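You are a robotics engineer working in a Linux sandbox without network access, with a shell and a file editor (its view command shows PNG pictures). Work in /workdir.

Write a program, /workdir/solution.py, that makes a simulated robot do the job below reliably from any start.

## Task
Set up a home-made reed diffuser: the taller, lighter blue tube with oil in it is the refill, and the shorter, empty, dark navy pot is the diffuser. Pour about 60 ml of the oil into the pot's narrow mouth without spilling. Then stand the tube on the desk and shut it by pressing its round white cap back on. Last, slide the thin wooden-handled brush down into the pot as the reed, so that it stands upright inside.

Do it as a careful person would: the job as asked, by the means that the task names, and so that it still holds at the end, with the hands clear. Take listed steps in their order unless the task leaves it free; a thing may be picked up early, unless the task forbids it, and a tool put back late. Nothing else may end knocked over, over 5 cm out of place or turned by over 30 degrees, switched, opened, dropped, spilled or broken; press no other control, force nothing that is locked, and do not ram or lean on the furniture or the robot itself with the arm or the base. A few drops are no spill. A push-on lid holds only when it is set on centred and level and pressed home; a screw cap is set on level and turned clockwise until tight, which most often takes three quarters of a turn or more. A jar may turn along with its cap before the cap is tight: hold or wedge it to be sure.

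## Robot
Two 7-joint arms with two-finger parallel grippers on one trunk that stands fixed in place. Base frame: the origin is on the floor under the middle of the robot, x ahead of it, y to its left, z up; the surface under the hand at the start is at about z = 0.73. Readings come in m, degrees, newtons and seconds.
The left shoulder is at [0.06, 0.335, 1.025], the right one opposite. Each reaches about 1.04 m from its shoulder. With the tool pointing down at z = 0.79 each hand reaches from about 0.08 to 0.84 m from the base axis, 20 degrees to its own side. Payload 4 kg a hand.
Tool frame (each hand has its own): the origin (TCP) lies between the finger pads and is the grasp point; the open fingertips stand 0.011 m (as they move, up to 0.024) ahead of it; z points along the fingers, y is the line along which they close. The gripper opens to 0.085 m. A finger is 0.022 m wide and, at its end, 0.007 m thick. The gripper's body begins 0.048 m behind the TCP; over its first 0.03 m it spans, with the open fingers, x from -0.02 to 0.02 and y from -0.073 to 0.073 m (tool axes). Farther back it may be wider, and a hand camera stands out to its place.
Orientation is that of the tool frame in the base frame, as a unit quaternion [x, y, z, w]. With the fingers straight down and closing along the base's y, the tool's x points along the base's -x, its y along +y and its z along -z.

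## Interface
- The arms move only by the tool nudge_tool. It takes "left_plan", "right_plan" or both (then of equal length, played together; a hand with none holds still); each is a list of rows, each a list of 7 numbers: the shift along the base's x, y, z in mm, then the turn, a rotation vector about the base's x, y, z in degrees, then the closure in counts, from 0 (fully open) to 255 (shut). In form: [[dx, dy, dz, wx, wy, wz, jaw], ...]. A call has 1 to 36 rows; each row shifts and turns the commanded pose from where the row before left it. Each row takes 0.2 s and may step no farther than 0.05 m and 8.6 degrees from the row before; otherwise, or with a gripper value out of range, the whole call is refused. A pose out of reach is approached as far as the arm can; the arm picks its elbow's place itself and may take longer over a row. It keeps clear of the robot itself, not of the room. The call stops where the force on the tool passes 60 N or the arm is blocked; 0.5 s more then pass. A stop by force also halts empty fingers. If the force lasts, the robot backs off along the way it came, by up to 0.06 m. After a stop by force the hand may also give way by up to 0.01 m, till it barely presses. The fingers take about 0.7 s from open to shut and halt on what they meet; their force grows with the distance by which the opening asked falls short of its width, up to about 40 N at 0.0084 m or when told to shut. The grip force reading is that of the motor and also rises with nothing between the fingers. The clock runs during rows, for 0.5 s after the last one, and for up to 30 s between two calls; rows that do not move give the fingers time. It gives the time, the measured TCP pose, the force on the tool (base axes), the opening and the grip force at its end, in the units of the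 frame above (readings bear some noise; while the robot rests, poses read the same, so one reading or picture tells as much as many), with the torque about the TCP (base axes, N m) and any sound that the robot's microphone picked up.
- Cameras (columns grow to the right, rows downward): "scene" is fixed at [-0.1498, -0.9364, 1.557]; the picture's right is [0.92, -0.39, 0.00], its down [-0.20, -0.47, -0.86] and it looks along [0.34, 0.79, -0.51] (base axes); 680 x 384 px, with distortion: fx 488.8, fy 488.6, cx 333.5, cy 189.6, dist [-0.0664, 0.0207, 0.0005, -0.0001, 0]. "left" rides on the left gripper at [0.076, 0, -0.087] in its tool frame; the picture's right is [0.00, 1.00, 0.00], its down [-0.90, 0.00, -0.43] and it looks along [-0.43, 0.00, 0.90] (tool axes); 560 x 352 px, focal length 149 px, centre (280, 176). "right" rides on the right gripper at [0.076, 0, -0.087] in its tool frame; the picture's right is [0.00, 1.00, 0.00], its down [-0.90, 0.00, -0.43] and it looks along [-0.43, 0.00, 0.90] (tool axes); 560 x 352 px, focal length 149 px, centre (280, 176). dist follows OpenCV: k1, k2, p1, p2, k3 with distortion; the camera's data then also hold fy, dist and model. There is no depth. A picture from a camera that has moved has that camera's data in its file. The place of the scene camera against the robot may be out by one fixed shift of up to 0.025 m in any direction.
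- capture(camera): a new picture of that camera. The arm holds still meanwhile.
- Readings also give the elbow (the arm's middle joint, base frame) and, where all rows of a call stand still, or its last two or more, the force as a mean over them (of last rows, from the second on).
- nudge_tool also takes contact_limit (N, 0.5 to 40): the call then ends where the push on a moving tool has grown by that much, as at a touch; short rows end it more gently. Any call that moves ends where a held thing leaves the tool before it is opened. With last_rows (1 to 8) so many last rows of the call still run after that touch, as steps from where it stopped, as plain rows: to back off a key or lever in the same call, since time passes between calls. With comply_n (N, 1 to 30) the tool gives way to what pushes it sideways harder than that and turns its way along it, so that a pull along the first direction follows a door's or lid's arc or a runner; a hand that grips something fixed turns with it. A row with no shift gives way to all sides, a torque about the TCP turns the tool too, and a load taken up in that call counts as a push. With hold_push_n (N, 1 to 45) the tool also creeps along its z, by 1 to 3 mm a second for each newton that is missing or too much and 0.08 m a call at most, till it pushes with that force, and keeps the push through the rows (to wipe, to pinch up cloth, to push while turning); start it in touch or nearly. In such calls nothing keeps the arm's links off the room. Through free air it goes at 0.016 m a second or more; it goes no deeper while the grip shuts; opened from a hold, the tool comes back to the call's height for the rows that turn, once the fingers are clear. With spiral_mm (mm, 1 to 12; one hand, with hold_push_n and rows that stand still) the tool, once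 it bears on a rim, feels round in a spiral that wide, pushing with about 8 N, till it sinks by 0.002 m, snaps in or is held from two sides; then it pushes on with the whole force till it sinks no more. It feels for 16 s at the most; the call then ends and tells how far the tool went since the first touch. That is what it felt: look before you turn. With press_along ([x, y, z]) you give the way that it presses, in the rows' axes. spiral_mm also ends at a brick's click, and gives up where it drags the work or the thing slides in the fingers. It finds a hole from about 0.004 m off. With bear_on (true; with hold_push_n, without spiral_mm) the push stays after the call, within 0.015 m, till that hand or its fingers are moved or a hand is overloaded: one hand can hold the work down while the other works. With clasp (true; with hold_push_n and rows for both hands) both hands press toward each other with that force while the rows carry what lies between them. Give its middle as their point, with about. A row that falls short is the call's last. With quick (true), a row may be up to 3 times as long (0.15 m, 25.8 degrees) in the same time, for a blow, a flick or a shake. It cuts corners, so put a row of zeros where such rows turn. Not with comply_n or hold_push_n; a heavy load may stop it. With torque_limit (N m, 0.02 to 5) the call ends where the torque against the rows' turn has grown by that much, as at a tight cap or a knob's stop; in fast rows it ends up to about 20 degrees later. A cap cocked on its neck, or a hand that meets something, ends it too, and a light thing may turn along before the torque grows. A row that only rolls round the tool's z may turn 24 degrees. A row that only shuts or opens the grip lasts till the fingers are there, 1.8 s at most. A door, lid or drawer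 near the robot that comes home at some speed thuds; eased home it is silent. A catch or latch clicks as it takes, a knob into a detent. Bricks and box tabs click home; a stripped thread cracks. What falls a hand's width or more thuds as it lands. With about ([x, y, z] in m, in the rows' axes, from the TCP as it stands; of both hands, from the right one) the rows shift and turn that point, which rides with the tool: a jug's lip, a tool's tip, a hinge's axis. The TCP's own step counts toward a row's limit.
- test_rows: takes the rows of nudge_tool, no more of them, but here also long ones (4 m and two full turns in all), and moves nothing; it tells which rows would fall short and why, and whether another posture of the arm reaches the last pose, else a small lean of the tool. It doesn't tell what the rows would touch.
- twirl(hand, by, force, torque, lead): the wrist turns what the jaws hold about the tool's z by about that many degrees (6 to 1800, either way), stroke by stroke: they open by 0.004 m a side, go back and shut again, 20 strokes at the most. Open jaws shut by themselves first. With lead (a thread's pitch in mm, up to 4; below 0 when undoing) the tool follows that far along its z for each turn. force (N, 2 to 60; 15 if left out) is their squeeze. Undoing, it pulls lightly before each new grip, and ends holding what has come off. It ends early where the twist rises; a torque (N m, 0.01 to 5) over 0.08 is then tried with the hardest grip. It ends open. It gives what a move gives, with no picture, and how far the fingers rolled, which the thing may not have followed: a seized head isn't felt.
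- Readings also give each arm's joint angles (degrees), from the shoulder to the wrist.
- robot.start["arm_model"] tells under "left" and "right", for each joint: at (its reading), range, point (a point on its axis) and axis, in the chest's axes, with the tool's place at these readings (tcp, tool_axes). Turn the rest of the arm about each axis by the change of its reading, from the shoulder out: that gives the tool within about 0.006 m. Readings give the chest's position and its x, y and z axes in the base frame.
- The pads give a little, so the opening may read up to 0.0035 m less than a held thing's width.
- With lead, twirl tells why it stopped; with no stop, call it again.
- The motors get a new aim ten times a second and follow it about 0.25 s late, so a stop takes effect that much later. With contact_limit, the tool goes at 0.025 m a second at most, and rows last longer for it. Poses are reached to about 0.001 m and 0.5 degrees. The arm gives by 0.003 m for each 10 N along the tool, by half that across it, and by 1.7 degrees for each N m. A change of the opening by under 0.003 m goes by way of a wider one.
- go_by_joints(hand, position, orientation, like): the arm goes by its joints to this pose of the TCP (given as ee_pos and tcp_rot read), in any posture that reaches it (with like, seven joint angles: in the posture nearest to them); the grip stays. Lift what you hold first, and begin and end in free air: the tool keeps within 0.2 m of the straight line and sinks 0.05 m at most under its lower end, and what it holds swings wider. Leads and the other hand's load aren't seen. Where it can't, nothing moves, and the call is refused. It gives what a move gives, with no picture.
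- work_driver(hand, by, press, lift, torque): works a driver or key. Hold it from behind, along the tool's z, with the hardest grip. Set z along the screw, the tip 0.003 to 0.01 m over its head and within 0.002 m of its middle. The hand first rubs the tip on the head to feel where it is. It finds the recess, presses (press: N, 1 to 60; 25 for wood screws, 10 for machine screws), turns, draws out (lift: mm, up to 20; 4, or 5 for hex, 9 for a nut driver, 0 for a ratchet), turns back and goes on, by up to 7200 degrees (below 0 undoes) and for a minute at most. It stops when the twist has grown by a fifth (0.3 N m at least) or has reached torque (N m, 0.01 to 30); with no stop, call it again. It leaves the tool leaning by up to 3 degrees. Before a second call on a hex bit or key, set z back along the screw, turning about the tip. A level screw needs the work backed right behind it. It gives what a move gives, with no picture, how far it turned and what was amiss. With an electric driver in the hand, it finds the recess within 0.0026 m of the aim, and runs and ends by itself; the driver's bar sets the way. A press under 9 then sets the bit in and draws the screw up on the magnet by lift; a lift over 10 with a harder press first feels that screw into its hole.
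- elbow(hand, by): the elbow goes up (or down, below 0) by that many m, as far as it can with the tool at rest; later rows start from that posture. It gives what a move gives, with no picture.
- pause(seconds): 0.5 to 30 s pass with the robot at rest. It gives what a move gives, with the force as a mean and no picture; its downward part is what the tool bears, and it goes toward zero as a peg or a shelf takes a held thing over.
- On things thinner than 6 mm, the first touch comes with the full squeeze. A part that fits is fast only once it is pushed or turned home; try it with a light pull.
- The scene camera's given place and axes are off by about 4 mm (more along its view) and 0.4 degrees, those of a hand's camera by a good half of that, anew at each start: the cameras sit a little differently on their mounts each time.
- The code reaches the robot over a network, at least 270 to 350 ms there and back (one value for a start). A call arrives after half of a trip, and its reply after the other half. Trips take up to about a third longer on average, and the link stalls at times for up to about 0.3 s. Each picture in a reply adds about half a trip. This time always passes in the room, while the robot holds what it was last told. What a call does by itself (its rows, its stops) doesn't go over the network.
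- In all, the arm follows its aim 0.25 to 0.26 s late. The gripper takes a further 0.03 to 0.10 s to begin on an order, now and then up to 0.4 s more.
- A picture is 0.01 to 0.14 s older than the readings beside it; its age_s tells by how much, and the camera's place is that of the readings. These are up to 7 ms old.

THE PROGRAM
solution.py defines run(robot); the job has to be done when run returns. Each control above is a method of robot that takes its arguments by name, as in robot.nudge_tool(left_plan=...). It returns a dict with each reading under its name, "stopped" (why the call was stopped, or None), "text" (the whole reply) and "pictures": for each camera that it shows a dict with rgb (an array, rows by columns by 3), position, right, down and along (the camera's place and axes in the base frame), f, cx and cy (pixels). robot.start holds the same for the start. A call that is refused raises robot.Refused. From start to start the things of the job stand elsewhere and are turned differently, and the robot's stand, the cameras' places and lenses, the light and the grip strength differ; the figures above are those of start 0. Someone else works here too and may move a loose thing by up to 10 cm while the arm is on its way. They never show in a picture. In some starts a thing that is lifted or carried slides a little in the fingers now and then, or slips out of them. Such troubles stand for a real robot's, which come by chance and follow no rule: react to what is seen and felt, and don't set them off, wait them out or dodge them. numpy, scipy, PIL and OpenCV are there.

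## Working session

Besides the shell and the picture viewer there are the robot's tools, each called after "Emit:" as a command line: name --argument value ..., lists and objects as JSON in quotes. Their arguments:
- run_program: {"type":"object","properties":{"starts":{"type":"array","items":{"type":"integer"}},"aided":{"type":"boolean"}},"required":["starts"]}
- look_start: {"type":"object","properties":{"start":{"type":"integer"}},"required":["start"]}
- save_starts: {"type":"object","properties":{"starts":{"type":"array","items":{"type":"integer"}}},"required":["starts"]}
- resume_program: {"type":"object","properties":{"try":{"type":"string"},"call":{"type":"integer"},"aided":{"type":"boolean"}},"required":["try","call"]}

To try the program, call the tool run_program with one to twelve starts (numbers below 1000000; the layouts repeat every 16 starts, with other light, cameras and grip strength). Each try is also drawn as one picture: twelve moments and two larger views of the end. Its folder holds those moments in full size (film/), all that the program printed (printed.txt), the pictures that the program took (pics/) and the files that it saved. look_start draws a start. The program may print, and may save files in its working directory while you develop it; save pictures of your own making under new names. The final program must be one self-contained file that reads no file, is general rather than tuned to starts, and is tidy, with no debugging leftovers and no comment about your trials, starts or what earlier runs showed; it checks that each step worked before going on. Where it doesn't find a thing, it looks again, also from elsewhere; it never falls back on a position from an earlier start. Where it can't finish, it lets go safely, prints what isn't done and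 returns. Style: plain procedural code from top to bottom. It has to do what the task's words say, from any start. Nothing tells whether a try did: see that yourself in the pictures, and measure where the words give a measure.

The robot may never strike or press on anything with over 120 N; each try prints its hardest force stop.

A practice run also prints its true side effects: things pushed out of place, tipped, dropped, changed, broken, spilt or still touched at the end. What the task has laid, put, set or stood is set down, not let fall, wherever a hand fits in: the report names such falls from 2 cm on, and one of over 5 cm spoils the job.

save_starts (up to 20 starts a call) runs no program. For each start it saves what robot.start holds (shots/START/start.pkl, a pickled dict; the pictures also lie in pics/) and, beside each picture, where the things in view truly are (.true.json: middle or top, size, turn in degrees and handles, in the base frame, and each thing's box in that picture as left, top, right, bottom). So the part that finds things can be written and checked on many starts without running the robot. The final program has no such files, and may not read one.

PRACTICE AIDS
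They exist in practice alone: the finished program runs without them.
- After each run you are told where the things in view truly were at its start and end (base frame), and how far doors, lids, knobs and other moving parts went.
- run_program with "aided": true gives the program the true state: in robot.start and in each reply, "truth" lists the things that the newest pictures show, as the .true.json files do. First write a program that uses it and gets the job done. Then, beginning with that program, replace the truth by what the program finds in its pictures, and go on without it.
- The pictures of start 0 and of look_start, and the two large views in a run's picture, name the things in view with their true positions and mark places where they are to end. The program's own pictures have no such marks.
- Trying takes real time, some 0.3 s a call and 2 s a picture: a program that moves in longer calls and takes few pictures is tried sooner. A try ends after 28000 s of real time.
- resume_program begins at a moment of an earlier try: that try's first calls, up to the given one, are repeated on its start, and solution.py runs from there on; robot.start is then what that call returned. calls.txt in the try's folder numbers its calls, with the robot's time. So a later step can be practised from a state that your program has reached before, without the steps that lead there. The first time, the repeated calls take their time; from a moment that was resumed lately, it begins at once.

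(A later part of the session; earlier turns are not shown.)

```bash
cd /workdir && cat dev/p2.py
```

```text
# ---------------------------------------------------------------- moving the hand at work

def order(job, control, **arguments):
    """Calls one of the robot's controls and keeps its readings. Tells whether the call was stopped."""
    try:
        job.now = getattr(job.robot, control)(**arguments)
    except job.robot.Refused as refusal:
        raise Trouble(f"the robot refused a move ({refusal})") from None
    job.heard += str(job.now.get("heard", ""))
    return job.now["stopped"]


def reading(job, name):
    return np.array(job.now[f"{job.hand}_{name}"])


def tool_now(job):
    return Rotation.from_quat(reading(job, "tcp_rot")).as_matrix()


def pose_now(job):
    _, y, z = tool_now(job).T
    ahead = np.cross(UP, y)
    return np.r_[reading(job, "ee_pos"), np.degrees([np.arctan2(ahead[1], ahead[0]), np.arctan2(-z[2], z @ ahead)])]


def look(job):
    raw = job.robot.capture(camera=job.hand)["pictures"][job.hand]
    return prepare(raw, reading(job, "ee_pos"), tool_now(job))


def plan_through(job, poses):
    """The argument of nudge_tool that leads through the poses, a row for each.

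    A turn within the play of the joints is left out, as it would only shake the tool.
    """
    shifts = np.diff([reading(job, "ee_pos"), *poses[:, :3]], axis=0) * 1000
    tools = Rotation.from_matrix([tool_now(job), *tool_axes(poses)])
    turns = (tools[1:] * tools[:-1].inv()).as_rotvec(degrees=True)
    turns *= np.linalg.norm(turns, axis=1).sum() > 0.6
    return {f"{job.hand}_plan": [[*row, job.jaw[job.hand]] for row in np.c_[shifts, turns].tolist()]}


def glide(job, path, speed, turning, **limits):
    """Eases through the poses at about speed (m/s) and turning (degrees/s). Tells whether it was stopped."""
    path = np.array([pose_now(job), *path])
    path[:, 3] = np.unwrap(path[:, 3], period=360)
    legs = np.diff(path, axis=0)
    seconds = np.maximum(np.linalg.norm(legs[:, :3], axis=1) / speed, np.linalg.norm(legs[:, 3:], axis=1) / turning)
    marks = np.r_[0, np.cumsum(seconds + 1e-6)]
    calls = int(np.ceil(marks[-1] / 6.8))
    share = np.linspace(0, 1, int(np.ceil(marks[-1] / calls / 0.2)) + 2)[1:]
    for call in range(calls):
        stations = (call + share ** 2 * (3 - 2 * share)) * marks[-1] / calls
        if order(job, "nudge_tool", **plan_through(job, along_path(path, marks, stations)), **limits):
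            return True
    return False


def shortfall(job, pose):
    return pose[:3] - reading(job, "ee_pos")


def move(job, *path, speed=0.12, turning=25, **limits):
    """Follows the poses, and makes sure of the last."""
    for poses in (path, path[-1:]):
        if glide(job, poses, speed, turning, **limits):
            raise Trouble(f"a move was {job.now['stopped']}")
        if np.linalg.norm(shortfall(job, path[-1])) < 0.006:
            return
    raise Trouble("the arm fell short of its aim")


def creep(job, *path):
    """Moves among the things, slowly enough to stop at a touch."""
    move(job, *path, speed=0.03, turning=12, contact_limit=1.0)


def feel(job, pose, speed, force=3):
    """Moves toward the pose until something is touched. Tells whether it was."""
    return glide(job, [pose], speed, 12, contact_limit=force)


def set_jaw(job, opening):
    job.jaw[job.hand] = round(255 * (1 - opening / OPEN))
    order(job, "nudge_tool", **{f"{job.hand}_plan": [[0] * 6 + [job.jaw[job.hand]]] * 3})


def swing_to(job, pose, angles=(0, 20, 0, 80, 0, 80, 0)):
    """Goes by the joints to a pose high over the desk, in the posture nearest to the angles."""
    pose = np.array(pose, float)
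    if order(job, "go_by_joints", hand=job.hand, position=pose[:3].tolist(), like=[float(a) for a in angles],
             orientation=Rotation.from_matrix(tool_axes(pose)).as_quat().tolist()):
        raise Trouble(f"a move was stopped ({job.now['stopped']})")


# ---------------------------------------------------------------- looking over the desk

def survey(job, *needed):
    """Finds the things with both hand cameras, from further viewpoints if need be, and maps the clutter."""
    job.views, found = [], set()
    for x, y, heading in VIEWPOINTS:
        for job.hand in sorted(SIDE, key=lambda hand: SIDE[hand] * job.now[f"{hand}_ee_pos"][1]):
            swing_to(job, (x, SIDE[job.hand] * y, DESK + HIGH, SIDE[job.hand] * heading, 90))
            job.views.append(look(job))
        if len(job.views) < 4:
            continue
        for name in job.loose:
            place, score = search(job.views, name)
            if score > 0.55:
                job.places[name] = place
                found.add(name)
        if found.issuperset(needed):
            job.clutter = clutter_distances(job)
            return
    raise Trouble(f"the {' and the '.join(sorted(set(needed) - found))} could not be found")


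def look_again(job, name):
    """Finds a thing anew from close by, as someone may have moved it. Returns the picture."""
    pic = look(job)
    place, score = search([pic], name, job.places[name], (0.04, 0.04))
    if score < 0.45 or np.linalg.norm(place[:2] - job.places[name][:2]) > 0.015:
        raise Trouble(f"the {name} is not where it was")
    job.places[name] = place
    return pic


def posts(job, names):
    """Upright cylinders (x, y, radius, height) that cover the named things."""
    cover = []
    for name in job.places.keys() & names:
        place = job.places[name]
        if name == "brush":
            cover += [(*(place + step * level(place[2]))[:2], 0.011, 0.01) for step in span(0.09, 0.015)]
        else:
            cover.append((*place, RADIUS["cap"], HEIGHT[name] + 0.015 * (name == "tube")))
    return cover


def distances(points, cylinders):
    """How far each point is from the nearest cylinder."""
    nearest = np.full(points.shape[:-1], np.inf)
    for x, y, radius, height in cylinders:
        out, over = np.hypot(points[..., 0] - x, points[..., 1] - y) - radius, points[..., 2] - DESK - height
        nearest = np.minimum(nearest, np.where((out > 0) & (over > 0), np.hypot(out, over), np.maximum(out, over)))
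    return nearest


def seen_empty(job, points):
    """Whether a picture of the survey shows the bare desk through each point; well above it, anything as pale."""
    low = points[..., 2] < DESK + 0.035
    return np.max([np.where(low, sample(pic, pic.bare, points), sample(pic, pic.white, points))
                   for pic in job.views], 0) > 0.5


def bare_share(job, spots):
    """How much of the ground round each spot is bare desk, but for the tube."""
    feet = above(spots, 0)[..., None, :] + 0.036 * spokes(16)
    return (seen_empty(job, feet) | (np.linalg.norm(feet[..., :2] - job.places["tube"], axis=-1) < 0.034)).mean(-1)


def clutter_distances(job):
    """For each cell of the space over the desk, how far it is from anything that is not a thing of the job."""
    cells = CORNER + CELL * np.moveaxis(np.indices((70, 120, 30)), 0, -1)
    empty = seen_empty(job, cells)
    past_edge = np.cumsum(empty[..., :1], 0) > 2
    filled = np.logical_and.accumulate(~empty, 2) & past_edge
    filled &= (cells[..., 2] < DESK + 0.15) | (cells[..., 0] > 0.72)
    filled &= distances(cells[..., :1, :], posts(job, job.places)) > 0.03
    return distance_transform_edt(~filled) * CELL


# ---------------------------------------------------------------- choosing a hand and a way

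def hand_balls(opening):
    """Balls (x, y, z, radius in the tool frame) that cover the fingers, the camera, the hand and the wrist."""
    half = opening / 2
    paired = [(0, half + 0.004, 0.008, 0.012), (0, half + 0.01, -0.02, 0.015), (0, half + 0.013, -0.045, 0.02),
              (0, 0.045, -0.075, 0.026), (0.081, 0.01, -0.097, 0.021), (0.06, 0.025, -0.18, 0.03)]
    middle = [(0, 0, -0.08, 0.03), (0, 0, -0.11, 0.04), (-0.04, 0, -0.1, 0.032), (0, 0, -0.15, 0.047),
              (0, 0, -0.2, 0.048), (0, 0, -0.25, 0.048), (0, 0, -0.31, 0.06)]
    return np.vstack([paired, np.multiply(paired, [1, -1, 1, 1]), middle])


def crowding(job, path, balls, handled):
    """A cost that grows as the balls, led along the path, come near anything but the handled things."""
    poses = along_path(path, range(len(path)), np.arange(0, len(path) - 0.99, 0.1))
    centres = poses[:, None, :3] + balls[:, :3] @ np.swapaxes(tool_axes(poses), 1, 2)
    things = distances(centres, TRUNK + posts(job, job.places.keys() - handled))
    desk = np.where(balls[:, 2] < -0.07, centres[..., 2] - DESK, 1)
    clutter = map_coordinates(job.clutter, np.moveaxis((centres - CORNER) / CELL, 2, 0), order=1, mode="nearest")
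    rooms = [(gap - balls[:, 3]).min() for gap in (things, desk, clutter)]
    return float(np.dot([20, 20, 5], np.exp(-np.array(rooms) / [0.006, 0.008, 0.012])))


def arm_at(job, hand, angles):
    """For each row of joint angles: the TCP, the tool's axes, and a point on each joint and its axis."""
    model = job.arms[hand]
    turn = np.tile(np.transpose(job.now["chest axes"]), (len(angles), 1, 1))
    shift, points, axes = np.array(job.now["chest position"]), [], []
    for point, axis, change in zip(model["point"], unit(np.array(model["axis"])), (angles - model["at"]).T):
        points.append(shift + turn @ point)
        axes.append(turn @ axis)
        turn = turn @ Rotation.from_rotvec(change[:, None] * axis, degrees=True).as_matrix()
        shift = points[-1] - turn @ point
    return shift + turn @ model["tcp"], turn @ np.transpose(model["tool_axes"]), np.stack(points, 1), np.stack(axes, 1)


def step_toward(job, hand, angles, poses):
    """The joint angles after the least motion toward the poses; also the miss and the elbow's height before it."""
    tcp, tool, points, axes = arm_at(job, hand, angles)
    miss = np.c_[poses[:, :3] - tcp, np.cross(tool, tool_axes(poses), axis=1).sum(2) / 2]
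    levers = np.concatenate([np.cross(axes, tcp[:, None] - points), axes], 2)
    step = levers @ np.linalg.solve(np.swapaxes(levers, 1, 2) @ levers + 1e-4 * np.eye(6), miss[..., None])
    step = np.degrees(step[..., 0])
    step /= np.maximum(np.abs(step).max(1, keepdims=True) / 25, 1)
    return angles + step, np.linalg.norm(miss, axis=1), points[:, 3, 2]


def strain(job, hand, paths):
    """For each path, the best posture to begin it in, and a cost for how awkward it then is for the arm."""
    seeds = [(swivel, 20, swivel, 90, roll, 60, -roll) for swivel, roll in grid([-60, 0, 60], [-90, 0, 90])]
    angles, tries = np.tile(seeds, (len(paths), 1)), np.repeat(paths, len(seeds), 0)
    for _ in range(20):
        angles = step_toward(job, hand, angles, tries[:, 0])[0]
    first = angles = (angles + 180) % 360 - 180
    low, high = np.transpose(job.arms[hand]["range"])
    worst, travel = np.zeros((2, len(tries)))
    for leg in range(paths.shape[1] - 1):
        for share in (0.17, 0.33, 0.5, 0.67, 0.83, 1, 1, 1):
            before = angles
            angles, miss, elbow = step_toward(job, hand, angles, (1 - share) * tries[:, leg] + share * tries[:, leg + 1])
            margin = np.maximum(np.minimum(angles - low, high - angles).min(1), -10)
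            worst = np.maximum(worst, 10 * np.exp(-margin / 5) + np.exp((DESK + 0.35 - elbow) / 0.07))
            travel += np.linalg.norm(angles - before, axis=1)
        worst += 100 * (miss > 0.003)
    costs = (worst + travel / 500).reshape(len(paths), -1)
    return first.reshape(len(paths), -1, 7)[np.arange(len(paths)), costs.argmin(1)], costs.min(1)


def ranked(job, ways):
    """Each way with each hand as (cost, hand, first posture, way), the best first."""
    paths = np.array([way.path for way in ways])
    paths[..., 3] = np.unwrap(paths[..., 3], period=360)
    return sorted(((cost + way.cost, hand, angles, way) for hand in SIDE
                   for angles, cost, way in zip(*strain(job, hand, paths), ways)), key=lambda choice: choice[0])


def set_out(job, ways):
    """Parks one arm and brings the other to the beginning of the best way that it can follow. Returns that way."""
    tried = set()
    for cost, hand, angles, way in ranked(job, ways):
        kind = (hand, *(round(pose[3]) for pose in way.path))
        if cost > 60 or kind in tried or len(tried) == 14:
            continue
        tried.add(kind)
        job.hand = "left" if hand == "right" else "right"
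        swing_to(job, (0.4, SIDE[job.hand] * 0.58, DESK + HIGH, 0, 90))
        job.hand = hand
        try:
            swing_to(job, way.path[0], angles)
        except Trouble:
            continue
        if "every row is in reach" in job.robot.test_rows(**plan_through(job, np.array(way.path)))["text"]:
            return way
    raise Trouble("neither hand has a clear way")
```

```bash
cd /workdir && cat dev/p3.py
```

```text
# ---------------------------------------------------------------- taking hold and letting go

def approach(grasp):
    """The poses that lead to a grasp: high up, above all things, just short of it, and the grasp."""
    short = shifted(grasp, -0.055 * tool_axes(grasp)[:, 2])
    return [np.r_[above(short, HIGH), grasp[3], max(grasp[4], 60)], at_height(short, CLEAR), short, grasp]


def take(job, name, point):
    """Shuts the fingers on a thing whose outline has its origin at point, and notes how it lies in them."""
    set_jaw(job, 0)
    here = pose_now(job)
    offset = (point - here[:3]) @ tool_now(job)
    job.load = SimpleNamespace(name=name, rests=[(point, here[3])], first=(offset, here[4]), offset=offset,
                               pitch=here[4])


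def holding(job):
    least, most = WIDTHS[job.load.name]
    return least < reading(job, "grip_width") < most


def load_axes(job):
    """The held thing's own ahead, left and up, in the tool frame."""
    return tool_axes(np.array([0, 0, 0, 0, job.load.pitch])).T


def load_place(job):
    return reading(job, "ee_pos") + tool_now(job) @ job.load.offset


def measure_load(job, pic):
    """Measures how the held thing lies in the fingers now, as it may slide. Tells whether it was made out.

    The load's offset is where its outline is in the tool frame; its pitch is that of the tool at which it
    is level as it was on the desk.
    """
    load, origin, axes = job.load, load_place(job), pic.tool @ load_axes(job)
    if load.name == "brush":
        values, support = fit_ferrule(pic, origin, axes)
    else:
        fits = []
        for drop in (0, 0.034) if load.name == "tube" else (0,):
            values, support = fit_outline(pic, outline_of(load.name), origin - drop * axes[:, 2], axes,
                                          (0.012, 0.005, 0.018, 8), CONTRAST[load.name])
            fits.append((values - [0, 0, drop, 0], support))
        values, support = max(fits, key=lambda fit: fit[1])
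    if support > 0.6:
        load.offset = load.offset + load_axes(job) @ values[:3]
        load.pitch -= values[3]
    return support > 0.6


def check_load(job):
    """Makes sure that the thing is still held well. Returns the picture."""
    load = job.load
    if not holding(job):
        raise Trouble(f"the {load.name} is not in the fingers")
    pic = look(job)
    if not measure_load(job, pic) or np.any(
            np.greater([np.linalg.norm(load.offset - load.first[0]), abs(load.pitch - load.first[1])], PLAY[load.name])):
        raise Trouble(f"the {load.name} has slipped in the fingers")
    return pic


def put_down(job):
    """Sets the held thing down gently, at the first of its resting places where it gets down to the desk.

    A tube that has slid down to the desk is stood right there.
    """
    load = job.load
    low = load.rests[0][0][2] + 0.004
    if load.name == "tube" and load_place(job)[2] < low:
        load.rests.insert(0, (load_place(job), pose_now(job)[3]))
    for place, heading in load.rests:
        here, rest = pose_now(job), pose_for(place, heading, load.pitch, load.offset)
        over = shifted(rest, (LIFT[load.name] if np.linalg.norm((place - load_place(job))[:2]) > 0.01 else 0.006) * UP)
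        over[2] = max(over[2], here[2] + 0.004)
        move(job, at_height(here, over[2] - DESK), speed=0.06)
        move(job, over, speed=0.08)
        touched = over[2] > rest[2] + 0.015 and feel(job, shifted(rest, 0.012 * UP), 0.025)
        if touched or feel(job, shifted(rest, -0.015 * UP), 0.008):
            measure_load(job, look(job))
            if load_place(job)[2] < low:
                return
    raise Trouble(f"the {load.name} did not get down to the desk")


def let_go(job):
    name, job.load = job.load.name, None
    set_jaw(job, OPENING[name])


def withdraw(job):
    """Draws the empty hand back and up."""
    high, clear, short, here = approach(pose_now(job))
    if here[2] < DESK + CLEAR - 0.01:
        move(job, short, speed=0.05)
    glide(job, [clear, high] if short[2] < clear[2] else [high], 0.12, 25)
    set_jaw(job, OPEN)


# ---------------------------------------------------------------- pouring

def tilt_for(kept):
    """The tilt at which the tube can keep just so many ml."""
    tilts, bore = np.arange(0, 90, 0.1), BORE["tube"]
    across = span(bore, bore / 100)
    depths = HEIGHT["tube"] - FLOOR - np.outer(np.tan(np.radians(tilts)), bore - across)
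    volumes = np.maximum(depths, 0) @ (2 * np.sqrt(np.abs(bore ** 2 - across ** 2))) * bore / 100 * 1e6
    return np.interp(-kept, -volumes, tilts)


def pouring_pose(mouth, heading, tilt, load, back=0.004):
    """The pose that holds the tilted tube with its lip low over the pot, so far back from the mouth's middle."""
    angle, ahead = np.radians(tilt), level(heading)
    height = max(0.009 + 0.022 / max(np.tan(angle), 0.7), CARRY + HEIGHT["tube"] * np.cos(angle) - HEIGHT["pot"])
    rim = mouth + height * UP - back * ahead - RADIUS["tube"] * (np.cos(angle) * ahead - np.sin(angle) * UP)
    return pose_for(rim, heading, load.pitch + tilt, load.offset)


def carrying_pose(place, heading, load):
    return pose_for(above(place, CARRY + HEIGHT["tube"]), heading, load.pitch, load.offset)


def beside(pot, heading):
    """Where the tube is tilted and righted."""
    return above(pot, 0) - 0.1 * level(heading)


def tube_grasp(place, heading):
    return pose_for(above(place, HEIGHT["tube"] - TUBE_GRIP), heading, TUBE_PITCH)


def place_for_tube(job):
    """A bare spot near the tube's own that leaves the hand room at the other things."""
    tube = above(job.places["tube"], 0)
    spots = tube + np.vstack([np.zeros(3), 0.02 * spokes(16), 0.038 * spokes(16)])
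    costs = np.linalg.norm(spots - tube, axis=1) ** 2 * np.where(bare_share(job, spots) < 1, 1000, 0.05)
    for name in job.places.keys() - {"tube"}:
        place = job.places[name]
        busy = above(place, 0) + (0.12 * level(place[2]) if name == "brush" else 0)
        costs += np.maximum(0.115 - np.linalg.norm(spots - busy, axis=1), 0) ** 2
    return spots[costs.argmin()]


def ways_to_pour(job, spot):
    """The ways to take the tube from the side, pour from it and stand it on the spot."""
    pot, axis = job.places["pot"], tool_axes(np.array([0, 0, 0, 0, TUBE_PITCH]))[2]
    load = SimpleNamespace(offset=TUBE_GRIP * axis, pitch=TUBE_PITCH)
    loaded = np.vstack([hand_balls(0.05), [(*((TUBE_GRIP - depth) * axis), RADIUS["tube"])
                                           for depth in np.linspace(0, HEIGHT["tube"] - 0.02, 5)]])
    for heading in span(135, 15):
        reach, leave = approach(tube_grasp(job.places["tube"], heading)), approach(tube_grasp(spot, heading))
        cost = sum(crowding(job, path, hand_balls(OPEN), {"tube"}) for path in (reach, leave))
        for toward in heading + span(90, 22.5):
            carry = [carrying_pose(place, turn, load) for place, turn
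                     in ((job.places["tube"], heading), (beside(pot, toward), toward), (spot, heading))]
            tip = [carry[1], *(pouring_pose(above(pot, HEIGHT["pot"]), toward, tilt, load) for tilt in (38, 78))]
            yield SimpleNamespace(
                path=[*reach, *tip, *carry[1:], *leave[:1:-1]], heading=heading, toward=toward,
                cost=cost + crowding(job, carry, loaded, {"tube"}) + crowding(job, tip, loaded, {"tube", "pot"})
                + 4 * (1 - bare_share(job, np.linspace(spot, beside(pot, toward), 5)).mean()))


def carry_tube(job, place, heading):
    """Carries the tube upright in short legs; after each, sees that it is still held and the pot has stayed."""
    start, end = np.r_[load_place(job)[:2], pose_now(job)[3]], np.r_[place[:2], heading]
    end[2] = start[2] + (heading - start[2] + 180) % 360 - 180
    for station in np.linspace(start, end, int(np.linalg.norm((end - start)[:2]) / 0.08) + 2)[1:]:
        creep(job, carrying_pose(station, station[2], job.load))
        pic = check_load(job)
        mouth = project(pic, above(job.places["pot"], HEIGHT["pot"] - 0.01) + 0.6 * RADIUS["pot"] * spokes(12))
        lip = project(pic, load_place(job) + RADIUS["tube"] * level_axes(pic)[:, 0])
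        in_view = np.all((mouth > 0) & (mouth < [2 * pic.centre[0], lip[1]]))
        if in_view and pixels(pic.dark, mouth).mean() < 0.4:
            raise Trouble("the pot is not where it was")


def oil_in_tube(job, pic):
    return measure_oil(pic, "tube", load_place(job), pic.tool @ load_axes(job))


def tilt_now(job):
    return pose_now(job)[4] - job.load.pitch


def tilt_tube(job, mouth, heading, tilt, seconds, **lip):
    """Tilts the tube about its lip, which stays over the pot."""
    tilts = np.linspace(tilt_now(job), tilt, 6)
    move(job, *(pouring_pose(mouth, heading, tilt, job.load, **lip) for tilt in tilts[1:]),
         speed=0.025, turning=max(np.ptp(tilts) / seconds, 0.8))


def tip_out(job, heading):
    """Tilts the tube by stages until it can hold only what it is to keep, and rights it again.

    Returns how many ml have gone over by now, by the tilt and by the levels in the pot and in the tube.
    """
    mouth, dry = above(job.places["pot"], HEIGHT["pot"]), tilt_for(job.oil) - 8
    try:
        move(job, pouring_pose(mouth, heading, dry - 8, job.load, back=0.052), speed=0.04, turning=10)
        mouth = measure_top(check_load(job), "pot", mouth)
        move(job, pouring_pose(mouth, heading, dry, job.load), speed=0.03, turning=8)
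        check_load(job)
        for tilt in tilt_for(job.oil + np.array([1 / 3, 2 / 3, 0.9, 1, 1, 1]) * (job.keep - job.oil)):
            if tilt_now(job) < tilt - 0.5:
                tilt_tube(job, mouth, heading, tilt, 5)
                mouth = measure_top(check_load(job), "pot", mouth)
        order(job, "pause", seconds=3)
        tilt_tube(job, mouth, heading, dry + 12, 2.5, back=0.016)
        order(job, "pause", seconds=2)
        pic = look(job)
    finally:
        if tilt_now(job) > dry + 2:
            tilt_tube(job, mouth, heading, dry, 2, back=0.012)
        move(job, carrying_pose(beside(mouth, heading), heading, job.load), speed=0.04, turning=12)
    in_pot = measure_oil(pic, "pot", measure_top(pic, "pot", mouth), level_axes(pic))
    in_tube = oil_in_tube(job, check_load(job))
    if in_pot is None and in_tube is None:
        raise Trouble("the oil could not be made out")
    amounts = [job.oil - job.keep - CLING, in_pot, None if in_tube is None else job.oil - in_tube]
    return np.median([amount for amount in amounts if amount is not None])


def pour_oil(job):
    survey(job, "tube", "pot")
    if job.oil is None:
        job.spot = place_for_tube(job)
    way = set_out(job, list(ways_to_pour(job, job.spot)))
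    move(job, way.path[1])
    look_again(job, "tube")
    rim = above(job.places["tube"], HEIGHT["tube"])
    for stage in (2, 3):
        creep(job, approach(tube_grasp(rim, way.heading))[stage])
        rim = measure_top(look(job), "tube", rim)
    take(job, "tube", rim)
    pic = check_load(job)
    job.load.rests.insert(0, (np.r_[job.spot[:2], load_place(job)[2]], way.heading))
    if job.oil is None:
        job.oil = oil_in_tube(job, pic)
        if job.oil is None:
            raise Trouble("the oil could not be made out")
        job.keep = job.oil - DOSE - CLING
    move(job, shifted(pose_now(job), CARRY * UP), speed=0.04)
    check_load(job)
    for _ in range(3):
        if job.poured < DOSE - 4:
            carry_tube(job, beside(job.places["pot"], way.toward), way.toward)
            job.poured = tip_out(job, way.toward)
            job.keep = max(job.keep - (DOSE - job.poured), job.oil - DOSE - 12)
    if job.poured < DOSE - 8:
        raise Trouble("too little oil has come out")
    carry_tube(job, job.spot, way.heading)
    put_down(job)
    let_go(job)


# ---------------------------------------------------------------- capping

def cap_grasp(cap, heading, pitch, height=0.012):
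    return pose_for(above(cap, height), heading, pitch, (0, 0, 0.013))


def camera_over(place, heading, height=CLEAR):
    """The pose, fingers down, from which the camera looks straight down on a place."""
    return pose_for(above(place, height), heading, 90, (0.076, 0, 0))


def ways_to_cap(job):
    """The ways to take the cap from above and set it on the tube."""
    tube = job.places["tube"]
    for heading, pitch in grid(np.arange(-180, 180, 15), [90, 75, 60]):
        reach = approach(cap_grasp(job.places["cap"], heading, pitch))
        press = approach(shifted(cap_grasp(tube, heading, pitch), (HEIGHT["tube"] - CAP_SEAT) * UP))
        yield SimpleNamespace(
            path=[*reach, reach[1], camera_over(tube, heading), *press[2:]], heading=heading, pitch=pitch,
            cost=crowding(job, reach, hand_balls(OPENING["cap"]), {"cap"}) + (90 - pitch) / 10
            + crowding(job, press, hand_balls(OPENING["cap"]), {"cap", "tube"}))


def ways_to_turn(job):
    """The ways to rock the hand to and fro over the cap."""
    cap = job.places["cap"]
    for heading in np.arange(-180, 180, 15):
        path = [*approach(cap_grasp(cap, heading, 90)), *(cap_grasp(cap, heading, pitch) for pitch in (40, 85, 130))]
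        yield SimpleNamespace(path=path, heading=heading, pitch=90,
                              cost=crowding(job, path, hand_balls(OPENING["cap"]), {"cap"}))


def reach_cap(job, way):
    """Brings the open fingers round the cap. Returns the middle of its upper face."""
    set_jaw(job, OPENING["cap"])
    move(job, way.path[1])
    job.views.append(look_again(job, "cap"))
    creep(job, approach(cap_grasp(job.places["cap"], way.heading, way.pitch))[2])
    top = measure_top(look_again(job, "cap"), "cap", above(job.places["cap"], HEIGHT["cap"]))
    creep(job, cap_grasp(top, way.heading, way.pitch))
    return top


def turn_cap_over(job):
    """Turns the cap over by two quarter turns, standing it on its edge in between."""
    way = set_out(job, list(ways_to_turn(job)))
    place = reach_cap(job, way)
    for start, end in ((0.015, RADIUS["cap"]), (RADIUS["cap"], 0.015)):
        creep(job, cap_grasp(place, way.heading, 85, start), cap_grasp(place, way.heading, 40, start))
        set_jaw(job, 0)
        try:
            move(job, *(cap_grasp(place, way.heading, pitch, 0.04) for pitch in (40, 85, 130)), speed=0.04)
            feel(job, cap_grasp(place, way.heading, 130, end - 0.004), 0.008)
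        finally:
            set_jaw(job, OPENING["cap"])
        place = place - 0.008 * level(way.heading)
    creep(job, cap_grasp(place, way.heading, 90, 0.04))


def seat_cap(job, rim, heading):
    """Lowers the cap, centred and level, until it sinks over the rim; if it lands on the rim, tries next to it."""
    load = job.load
    for shift in [np.zeros(3), np.zeros(3), *(0.0018 * spokes(6))]:
        move(job, pose_for(rim + shift + (HEIGHT["cap"] + 0.014) * UP, heading, load.pitch, load.offset), speed=0.05)
        check_load(job)
        on_rim = pose_for(rim + shift + HEIGHT["cap"] * UP, heading, load.pitch, load.offset)
        for height, gain in ((0.009, 1), (0.006, 1 / 2), (0.003, 1 / 3)):
            move(job, shifted(pose_now(job), shortfall(job, on_rim) * [gain, gain, 1] + height * UP), speed=0.02)
        below = shifted(pose_now(job), (shortfall(job, on_rim)[2] - CAP_SEAT - 0.006) * UP)
        if (feel(job, below, 0.004) and shortfall(job, on_rim)[2] > CAP_SEAT / 2) or "snap" in job.heard:
            return
        move(job, shifted(pose_now(job), 0.012 * UP), speed=0.02)
    raise Trouble("the cap does not go onto the tube")


def press_cap(job, rim, heading):
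    """Presses on the middle of the seated cap with the shut fingertips."""
    top = pose_for(rim + (HEIGHT["cap"] - CAP_SEAT) * UP, heading, 90, (0, 0, 0.024))
    move(job, shifted(pose_now(job), 0.025 * UP), shifted(top, 0.014 * UP), speed=0.04)
    set_jaw(job, 0)
    if not feel(job, shifted(top, -0.01 * UP), 0.006):
        raise Trouble("the cap is not on the tube")
    order(job, "nudge_tool", **{f"{job.hand}_plan": [[0] * 6 + [job.jaw[job.hand]]] * 12}, hold_push_n=30)
    move(job, shifted(top, 0.025 * UP), speed=0.03)


def tug_cap(job, cap, grasp):
    """Takes the cap again and lifts it a little: it is fast if the tube's weight hangs on it."""
    set_jaw(job, OPENING["cap"])
    creep(job, shifted(grasp, 0.025 * UP), grasp)
    set_jaw(job, 0)
    job.load = cap
    move(job, shifted(grasp, 0.005 * UP), speed=0.01)
    order(job, "pause", seconds=3)
    if reading(job, "mean force")[2] > -0.7:
        raise Trouble("the cap does not hold")
    feel(job, shifted(grasp, -0.005 * UP), 0.006)
    let_go(job)


def cap_tube(job):
    survey(job, "cap", "tube")
    way = set_out(job, list(ways_to_cap(job)))
    top = reach_cap(job, way)
    if not any(shows_print(pic, top) for pic in job.views):
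        withdraw(job)
        turn_cap_over(job)
        raise Trouble("the cap lay upside down and had to be turned over")
    grasp = pose_now(job)
    take(job, "cap", top)
    move(job, shifted(grasp, 0.03 * UP), speed=0.04)
    check_load(job)
    move(job, *approach(grasp)[2:0:-1])
    move(job, camera_over(job.places["tube"], way.heading))
    rim = measure_top(check_load(job), "tube", above(job.places["tube"], HEIGHT["tube"]))
    job.heard = ""
    seat_cap(job, rim, way.heading)
    cap, grasp = job.load, pose_now(job)
    let_go(job)
    press_cap(job, rim, way.heading)
    if "snap" not in job.heard:
        tug_cap(job, cap, grasp)
    job.loose = ["pot", "brush"]
    del job.places["cap"]


# ---------------------------------------------------------------- the reed

def brush_grasp(brush, pitch, station=BRUSH_GRIP, turn=0):
    """A grasp so far from the brush's middle; unless it is turned round, with the camera over the bristles."""
    return pose_for(above(brush, BRUSH_AXIS) + station * level(brush[2]), brush[2] + turn, pitch, (0, 0, 0.021))


def reed_pose(tip, heading, lean, load):
    """The pose that holds the brush with the tip of its handle at a point, leaning toward the hand."""
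    axis = np.cos(np.radians(lean)) * UP - np.sin(np.radians(lean)) * level(heading)
    return pose_for(tip + BRUSH_HALF * axis, heading, load.pitch - 90 - lean, load.offset)


def ways_to_reed(job):
    """The ways to take the brush from above, turn it upright and lower it into the pot."""
    brush, pot = job.places["brush"], job.places["pot"]
    for pitch in (85, 90, 95, 100, 105, 110):
        reach = approach(brush_grasp(brush, pitch))
        load = SimpleNamespace(offset=(above(brush, BRUSH_AXIS) - reach[-1][:3]) @ tool_axes(reach[-1]), pitch=pitch)
        cost = crowding(job, reach, hand_balls(OPENING["brush"]), {"brush"}) + abs(pitch - 100) / 15
        for heading in span(135, 15):
            leave = approach(reed_pose(above(pot, FLOOR), heading, REED_LEAN, load))
            lower = [at_height(leave[-1], TURNING), *leave[::-1]]
            beneath = np.linspace(above(brush, 0), above(pot, 0) - 0.15 * level(heading), 6)
            yield SimpleNamespace(
                path=[*reach, reach[1], camera_over(pot, heading), *lower], heading=heading, grip=(pitch,),
                cost=cost + crowding(job, lower, hand_balls(OPEN), {"brush", "pot"})
                + 3 * (1 - bare_share(job, beneath[1:]).mean()))


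def ways_to_free(job):
    """The ways to take the brush anywhere along its length and lay it back where it lay at first."""
    for grip in grid([45, 60, 75, 90, 105], span(0.075, 0.025), [0, 180]):
        reach, leave = (approach(brush_grasp(place, *grip)) for place in (job.places["brush"], job.brush_home))
        cost = sum(crowding(job, path, hand_balls(OPENING["brush"]), {"brush"}) for path in (reach, leave))
        yield SimpleNamespace(path=[*reach, reach[0], *leave], grip=grip,
                              cost=cost + abs(grip[0] - 90) / 20 + 30 * abs(grip[1]))


def take_brush(job, way):
    """Feels for the desk with a finger on either side of the brush, and takes it."""
    set_jaw(job, OPENING["brush"])
    move(job, way.path[1])
    look_again(job, "brush")
    creep(job, approach(brush_grasp(job.places["brush"], *way.grip))[2])
    look_again(job, "brush")
    grasp = brush_grasp(job.places["brush"], *way.grip)
    creep(job, shifted(grasp, 0.012 * UP))
    if not feel(job, shifted(grasp, -0.01 * UP), speed=0.006):
        raise Trouble("the fingers did not meet the desk beside the brush")
    grasp[2] = pose_now(job)[2] + 0.002
    move(job, grasp, speed=0.01)
    take(job, "brush", above(job.places["brush"], BRUSH_AXIS))


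def free_brush(job):
    """Lays a brush that has fallen too near other things back where there is room to take it properly."""
    way = set_out(job, list(ways_to_free(job)))
    take_brush(job, way)
    job.load.rests = [(above(job.brush_home, BRUSH_AXIS), way.path[-1][3])]
    get_clear(job)


def check_handle(job):
    """Makes sure that the brush is held well and does not droop, which would shorten its handle in the picture."""
    pic = check_load(job)
    droop = np.radians(max(5, 101 - job.load.pitch)) * (BRUSH_HALF + BRUSH_GRIP)
    tips = grid([-BRUSH_HALF], span(0.012, 0.002), [-droop])
    if sample(pic, pic.wood, load_place(job) + tips @ (pic.tool @ load_axes(job)).T).max() < 0.5:
        raise Trouble("the brush droops in the fingers")


def check_entry(pic, mouth, heading):
    """Makes sure that the held handle shows in the pot's mouth and is hidden by its near wall."""
    opening = mouth + np.vstack([0.006 * spokes(6), 0.014 * spokes(12)])
    wall = mouth - RADIUS["pot"] * level(heading) - np.linspace(0.01, 0.03, 5)[:, None] * UP
    if sample(pic, pic.wood, opening).mean() < 0.1 or sample(pic, pic.blue, wall).mean() < 0.4:
        raise Trouble("the brush has missed the pot")


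def lower_reed(job, mouth, heading):
    """Turns the brush upright, slides it into the pot, and stands it on the floor, leaning toward the rim."""
    load, entry = job.load, mouth + 0.02 * UP
    move(job, at_height(pose_now(job), TURNING - 0.05), at_height(reed_pose(entry, heading, 0, load), TURNING))
    check_load(job)
    creep(job, reed_pose(entry, heading, 0, load))
    check_handle(job)
    creep(job, reed_pose(mouth - 0.04 * UP, heading, 0, load))
    foot = above(mouth, FLOOR) - 0.008 * level(heading)
    inside = [reed_pose(above(mouth, FLOOR + 0.025), heading, 0, load),
              reed_pose(foot + 0.012 * UP, heading, REED_LEAN, load)]
    if not (glide(job, inside, 0.02, 12, contact_limit=1) or feel(job, shifted(inside[1], -0.024 * UP), 0.006, 1)):
        raise Trouble("the brush did not meet the pot's floor")
    check_entry(look(job), mouth, heading)


def stand_reed(job):
    survey(job, "brush", "pot")
    if job.brush_home is None:
        job.brush_home = job.places["brush"]
    elif min(way.cost for way in ways_to_reed(job)) > 15:
        free_brush(job)
        survey(job, "brush", "pot")
    way = set_out(job, list(ways_to_reed(job)))
    take_brush(job, way)
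    grasp = pose_now(job)
    move(job, shifted(grasp, 0.03 * UP), speed=0.04)
    check_handle(job)
    move(job, *approach(grasp)[2:0:-1])
    move(job, camera_over(job.places["pot"], way.heading))
    mouth = measure_top(check_load(job), "pot", above(job.places["pot"], HEIGHT["pot"]))
    try:
        lower_reed(job, mouth, way.heading)
    except Trouble:
        if holding(job):
            raise
        print("The brush has slipped out of the fingers over the pot.")
    let_go(job)
    withdraw(job)
    survey(job, "pot")
    if np.sort([reed_scores(pic, job.places["pot"]) for pic in job.views], 0)[-2:].mean(0).max() < 0.5:
        raise Trouble("the brush does not stand in the pot")


# ---------------------------------------------------------------- the job

def attempt(job, action, title):
    """Carries out the action and tells whether it worked."""
    try:
        action(job)
    except Trouble as trouble:
        print(f"While {title}, {trouble}.")
        return False
    return True


def get_clear(job):
    """Sets down what is still held, lets go and withdraws, as far as each of these works."""
    if job.load and holding(job):
        measure_load(job, look(job))
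        attempt(job, put_down, "getting clear")
    if job.load:
        attempt(job, let_go, "getting clear")
    attempt(job, withdraw, "getting clear")


def run(robot):
    job = SimpleNamespace(robot=robot, now=robot.start, arms=robot.start["arm_model"], hand="right", heard="",
                          jaw={"left": 0, "right": 0}, loose=["tube", "pot", "cap", "brush"], places={},
                          views=[], clutter=None, load=None, spot=None, oil=None, keep=None, poured=0,
                          brush_home=None)
    steps = [(pour_oil, "pouring the oil and standing the tube on the desk"), (cap_tube, "capping the tube"),
             (stand_reed, "standing the brush in the pot")]
    for index, (step, title) in enumerate(steps):
        for _ in range(ATTEMPTS):
            done = attempt(job, step, title)
            get_clear(job)
            if done:
                break
        else:
            print("Not done:", "; ".join(title for _, title in steps[index:]))
            return
```

```bash
cd /workdir && cat dev/shim.py dev/ed.py dev/t24.py dev/sm.sh dev/lg.sh dev/ov.py
```

```text
# ======== development logging only
import pickle as _pk, time as _tm
np.set_printoptions(precision=1, suppress=True, linewidth=200)
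_L = dict(n=0, T={}, calls=0, fits=[], log=open('log.txt', 'w'))
_print = print
def _log(*a): _print(*a, file=_L['log'], flush=True)
def print(*a):
    _log('!!!!', *a); _print(*a); _L.setdefault('said', []).append(a)
    if _L['said'].count(a) >= 3 and 'sli' not in a[0] and 'left the tool' not in a[0]: raise SystemError('same trouble thrice')
class _Robot:
    def __init__(s, r): s.r = r; s.start = r.start; s.Refused = r.Refused
    def __getattr__(s, k):
        def call(**a):
            r = getattr(s.r, k)(**a); _L['calls'] += 1
            if k == 'capture':
                _L['raw'] = r['pictures']; _L['T'] = {t['name']: t for t in r.get('truth') or [] if 'centre' in t}
            elif k == 'test_rows': _log('   test_rows', r['text'][:300])
            else:
                j = _L['job']; old = j.now; j.now = r; p = pose_now(j); h = j.hand; j.now = old
                _log('  c%d t%.0f %s %s' % (_L['calls'], r['time_s'], k[:5], h[0]), np.r_[p[:3]*1000, p[3:]], 'w%.1f' % (r[h+'_grip_width']*1000), 'F', r.get(h+'_mean force', r[h+'_wrist_force']),
                     'q', [round(v) for v in r[h+'_joint angles']], r.get('heard') or '', ('STOP ' + r['stopped'][:90]) if r['stopped'] else '')
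            return r
        return call
def _wrap(name, after):
    f = globals()[name]
    def g(*a, **k):
        if a and hasattr(a[0], 'robot'): _L['job'] = a[0]
        t = _tm.process_time(); r = f(*a, **k); after(r, _tm.process_time() - t, *a); return r
    globals()[name] = g
_N = {'tube': 'ball tube', 'pot': 'brush pot', 'cap': 'ball tube cap', 'brush': 'dusting brush'}
def _true(n):
    t = _L['T'].get(_N[n]); return '' if not t else 'TRUE %s tilt %s' % (t['centre'], t.get('tilt'))
def _look(r, t, job):
    _L['n'] += 1; r.n = _L['n']
    _pk.dump(dict(pictures=_L['raw'], truth=list(_L['T'].values()), now={k: v for k, v in job.now.items() if k != 'pictures'}, hand=job.hand), open('s%d.pkl' % r.n, 'wb'))
    _log('  pic', r.n)
    for n in ('pot', 'tube'):
        if _L['T'].get(_N[n], {}).get('tilt', 0) > 0 and not (job.load and job.load.name == n): _log('  TILTED', n, _true(n))
def _fit(r, t, pic, outline, origin, axes, leeway, *a):
    _L['fits'].append((pic.n, outline, origin, axes, leeway, r)); _pk.dump(_L['fits'], open('fits.pkl', 'wb'))
    _log('     fit%d pic%d' % (len(_L['fits']) - 1, pic.n), r[0]*[1000, 1000, 1000, 1], 'sup %.2f cpu %.1f' % (r[1], t))
_wrap('order', lambda *a: None); _wrap('look', _look); _wrap('fit_outline', _fit)
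_wrap('search', lambda r, t, pics, n, *a: _log('     search', n, r[0][:2]*1000, r[0][2:], '%.2f' % r[1], _true(n)))
_wrap('measure_top', lambda r, t, pic, n, *a: _log('     top', n, r*1000, _true(n)))
_wrap('measure_oil', lambda r, t, pic, n, *a: _log('     OIL', n, r))
_wrap('measure_load', lambda ok, t, j, r: _log('     load' if ok else '     NOFIT', j.load.name, j.load.offset*1000, 'pitch %.1f slid %.1f tilt %.1f' % (j.load.pitch, np.linalg.norm(j.load.offset - j.load.first[0])*1000, pose_now(j)[4] - j.load.pitch), 'at', (r.tcp + r.tool @ j.load.offset)*1000, _true(j.load.name)))
_wrap('fit_ferrule', lambda r, t, *a: _log('     ferrule %.1f sup %.2f' % (r[0][0]*1000, r[1])))
_wrap('ranked', lambda r, t, *a: [_log('  WAY %.2f (room %.2f)' % (c, w.cost), h, q, {k: np.round(v, 3).tolist() for k, v in vars(w).items() if k not in ('path', 'cost')}, 'cpu %.1f' % t) for c, h, q, w in r[:2]])
_wrap('reed_scores', lambda r, t, *a: _log('     reed %.2f' % r.max(), r.argmax()))
_wrap('tip_out', lambda r, t, *a: _log('     OIL est %.1f' % r))
_run = run
def run(robot): _run(_Robot(robot))
def rep(s,a,b):
    assert s.count(a)==1,(s.count(a),a); return s.replace(a,b)
def between(s,a,b,new):
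    i=s.index(a);j=s.index(b,i);return s[:i]+new+s[j:]
import sys,glob,re; sys.path.insert(0,'dev')
from ov import *
from multiprocessing import Pool
def one(run):
    F=pickle.load(open(f'runs/{run}/fits.pkl','rb'));rng=np.random.default_rng(1);out=[];good=None
    for k,(n,o,origin,axes,lee,(v,s)) in enumerate(F):
        if lee[3]==0 or round(np.linalg.norm(o[0][0]),4)!=0.0275: continue
        p=lp(run,n);t=p.T.get('ball tube cap')
        if not t or np.linalg.norm(t['centre']-p.tcp)>.04 or t['centre'][2]<.75: continue
        axes=level_axes(p);origin=np.array(t['centre'])+.011*UP+rng.normal(0,.0025,3)
        lower=arc(.0275,60)-[[[0,0,.022]],[[0,0,0]]]
        vis=(p.eye-origin)@axes[:,0]>0.055
        o2=np.concatenate([arc(.0275),lower[:,::3]],1) if vis else arc(.0275)
        a=fit_outline(p,arc(.0275),origin,axes,(.012,.005,.009,8),.04);b=fit_outline(p,o2,origin,axes,(.012,.005,.009,24),.04)
        e=lambda r:((origin+axes@r[0][:3]-t['centre']-.011*UP)@axes*1000)
        out.append((t.get('tilt',0),round(b[1],2),f'{run} p{n} A {a[1]:.2f} {a[0][3]:.1f} {e(a)} B {b[0][3]:.1f} {e(b)}',a[1],a[0][3],b[0][3],e(a),e(b)))
    return out
if __name__=='__main__':
    runs=[r.split('/')[1] for r in sorted(glob.glob('runs/01[789]_start*')+glob.glob('runs/02*_start*'))]
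    with Pool(2) as P: O=sum(P.map(one,runs),[])
    G=[o for o in O if o[0]<2];print(len(G))
    for o in sorted(G,key=lambda o:o[1])[:6]+sorted(G,key=lambda o:-abs(o[5]))[:4]+sorted(G,key=lambda o:-abs(o[4]))[:3]+[o for o in O if o[0]>=2]: print(*o[:3])
    for i in (3,1,4,5,6,7): print(np.mean([o[i] for o in G],0),np.std([o[i] for o in G],0))
#!/bin/sh
# sm.sh RUN : one line per try
cd /workdir; for d in runs/$1_start*; do echo "$(basename $d): $(grep -E 'OIL' $d/log.txt | awk '{printf "%s %.0f, ", $2, $3}') snap $(grep -c snap $d/log.txt) tilted $(grep -c TILTED $d/log.txt) nofit $(grep -c NOFIT $d/log.txt) reed $(grep ' reed ' $d/log.txt | awk '{printf "%s ", $2}') ways $(grep WAY $d/log.txt | awk 'NR%2==1{printf "%s ", $2}')"; done
#!/bin/sh
# lg.sh run [from-pattern] [n]
grep -A${3:-2000} -m1 -- "${2:-.}" /workdir/runs/$1/log.txt | grep -v " pic [0-9]*$" | sed 's/ q \[[^]]*\]//; s/ cpu [0-9.]*//; s/  */ /g; s/stopped in //; s/(.* hand): the force.*//' | cut -c1-150
import sys,pickle; sys.path.insert(0,'dev')
from sol import *
np.set_printoptions(precision=1,suppress=True,linewidth=200)
def lp(run,n):
    r=pickle.load(open(f'runs/{run}/{n if isinstance(n,str) else "s%d"%n}.pkl','rb'));h=r['hand'];d=r['now']
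    p=prepare(r['pictures'][h],np.array(d[h+'_ee_pos']),Rotation.from_quat(d[h+'_tcp_rot']).as_matrix());p.raw=r['pictures'][h]['rgb'];p.T={t['name']:t for t in r.get('truth') or [] if 'centre' in t};p.now=d;p.hand=h;return p
def tile(p,uv,label,size=380,half=None):
    c=(uv.min(0)+uv.max(0))/2;h=half or int(max(np.ptp(uv,axis=0).max()*.8,40));k=size/(2*h)
    M=np.array([[k,0,size/2-k*c[0]],[0,k,size/2-k*c[1]]]);im=cv2.warpAffine((255*(p.raw[...,::-1]/255)**.7).astype(np.uint8),M,(size,size),flags=cv2.INTER_CUBIC)
    for u in uv: cv2.circle(im,tuple(np.round(M@[*u,1]).astype(int)),1,(0,0,255),-1)
    cv2.putText(im,label,(3,14),0,.5,(0,200,0),2);return im
def sheet(T,cols=4):
    T=T+[T[0]*0]*(-len(T)%cols);cv2.imwrite('dev/v.png',np.vstack([np.hstack(T[i:i+cols]) for i in range(0,len(T),cols)]))
def drawn(p,o,origin,axes,v): return project(p,origin+(v[:3]+o[0]@Rotation.from_rotvec([0,v[3],0],degrees=True).as_matrix().T)@axes.T)
if __name__=='__main__':
    T=[]
    for a in sys.argv[1:]:
        if '_' in a: run=a;F=pickle.load(open(f'runs/{run}/fits.pkl','rb'));continue
        if a[0]=='p': T.append(tile(lp(run,int(a[1:])),np.array([[280.,190]]),f'{run} {a}',half=110));continue
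        n,o,origin,axes,lee,(v,s)=F[int(a)];p=lp(run,n);T.append(tile(p,drawn(p,o,origin,axes,v),f'{run} fit{a} pic{n} {s:.2f}'))
    sheet(T)
```

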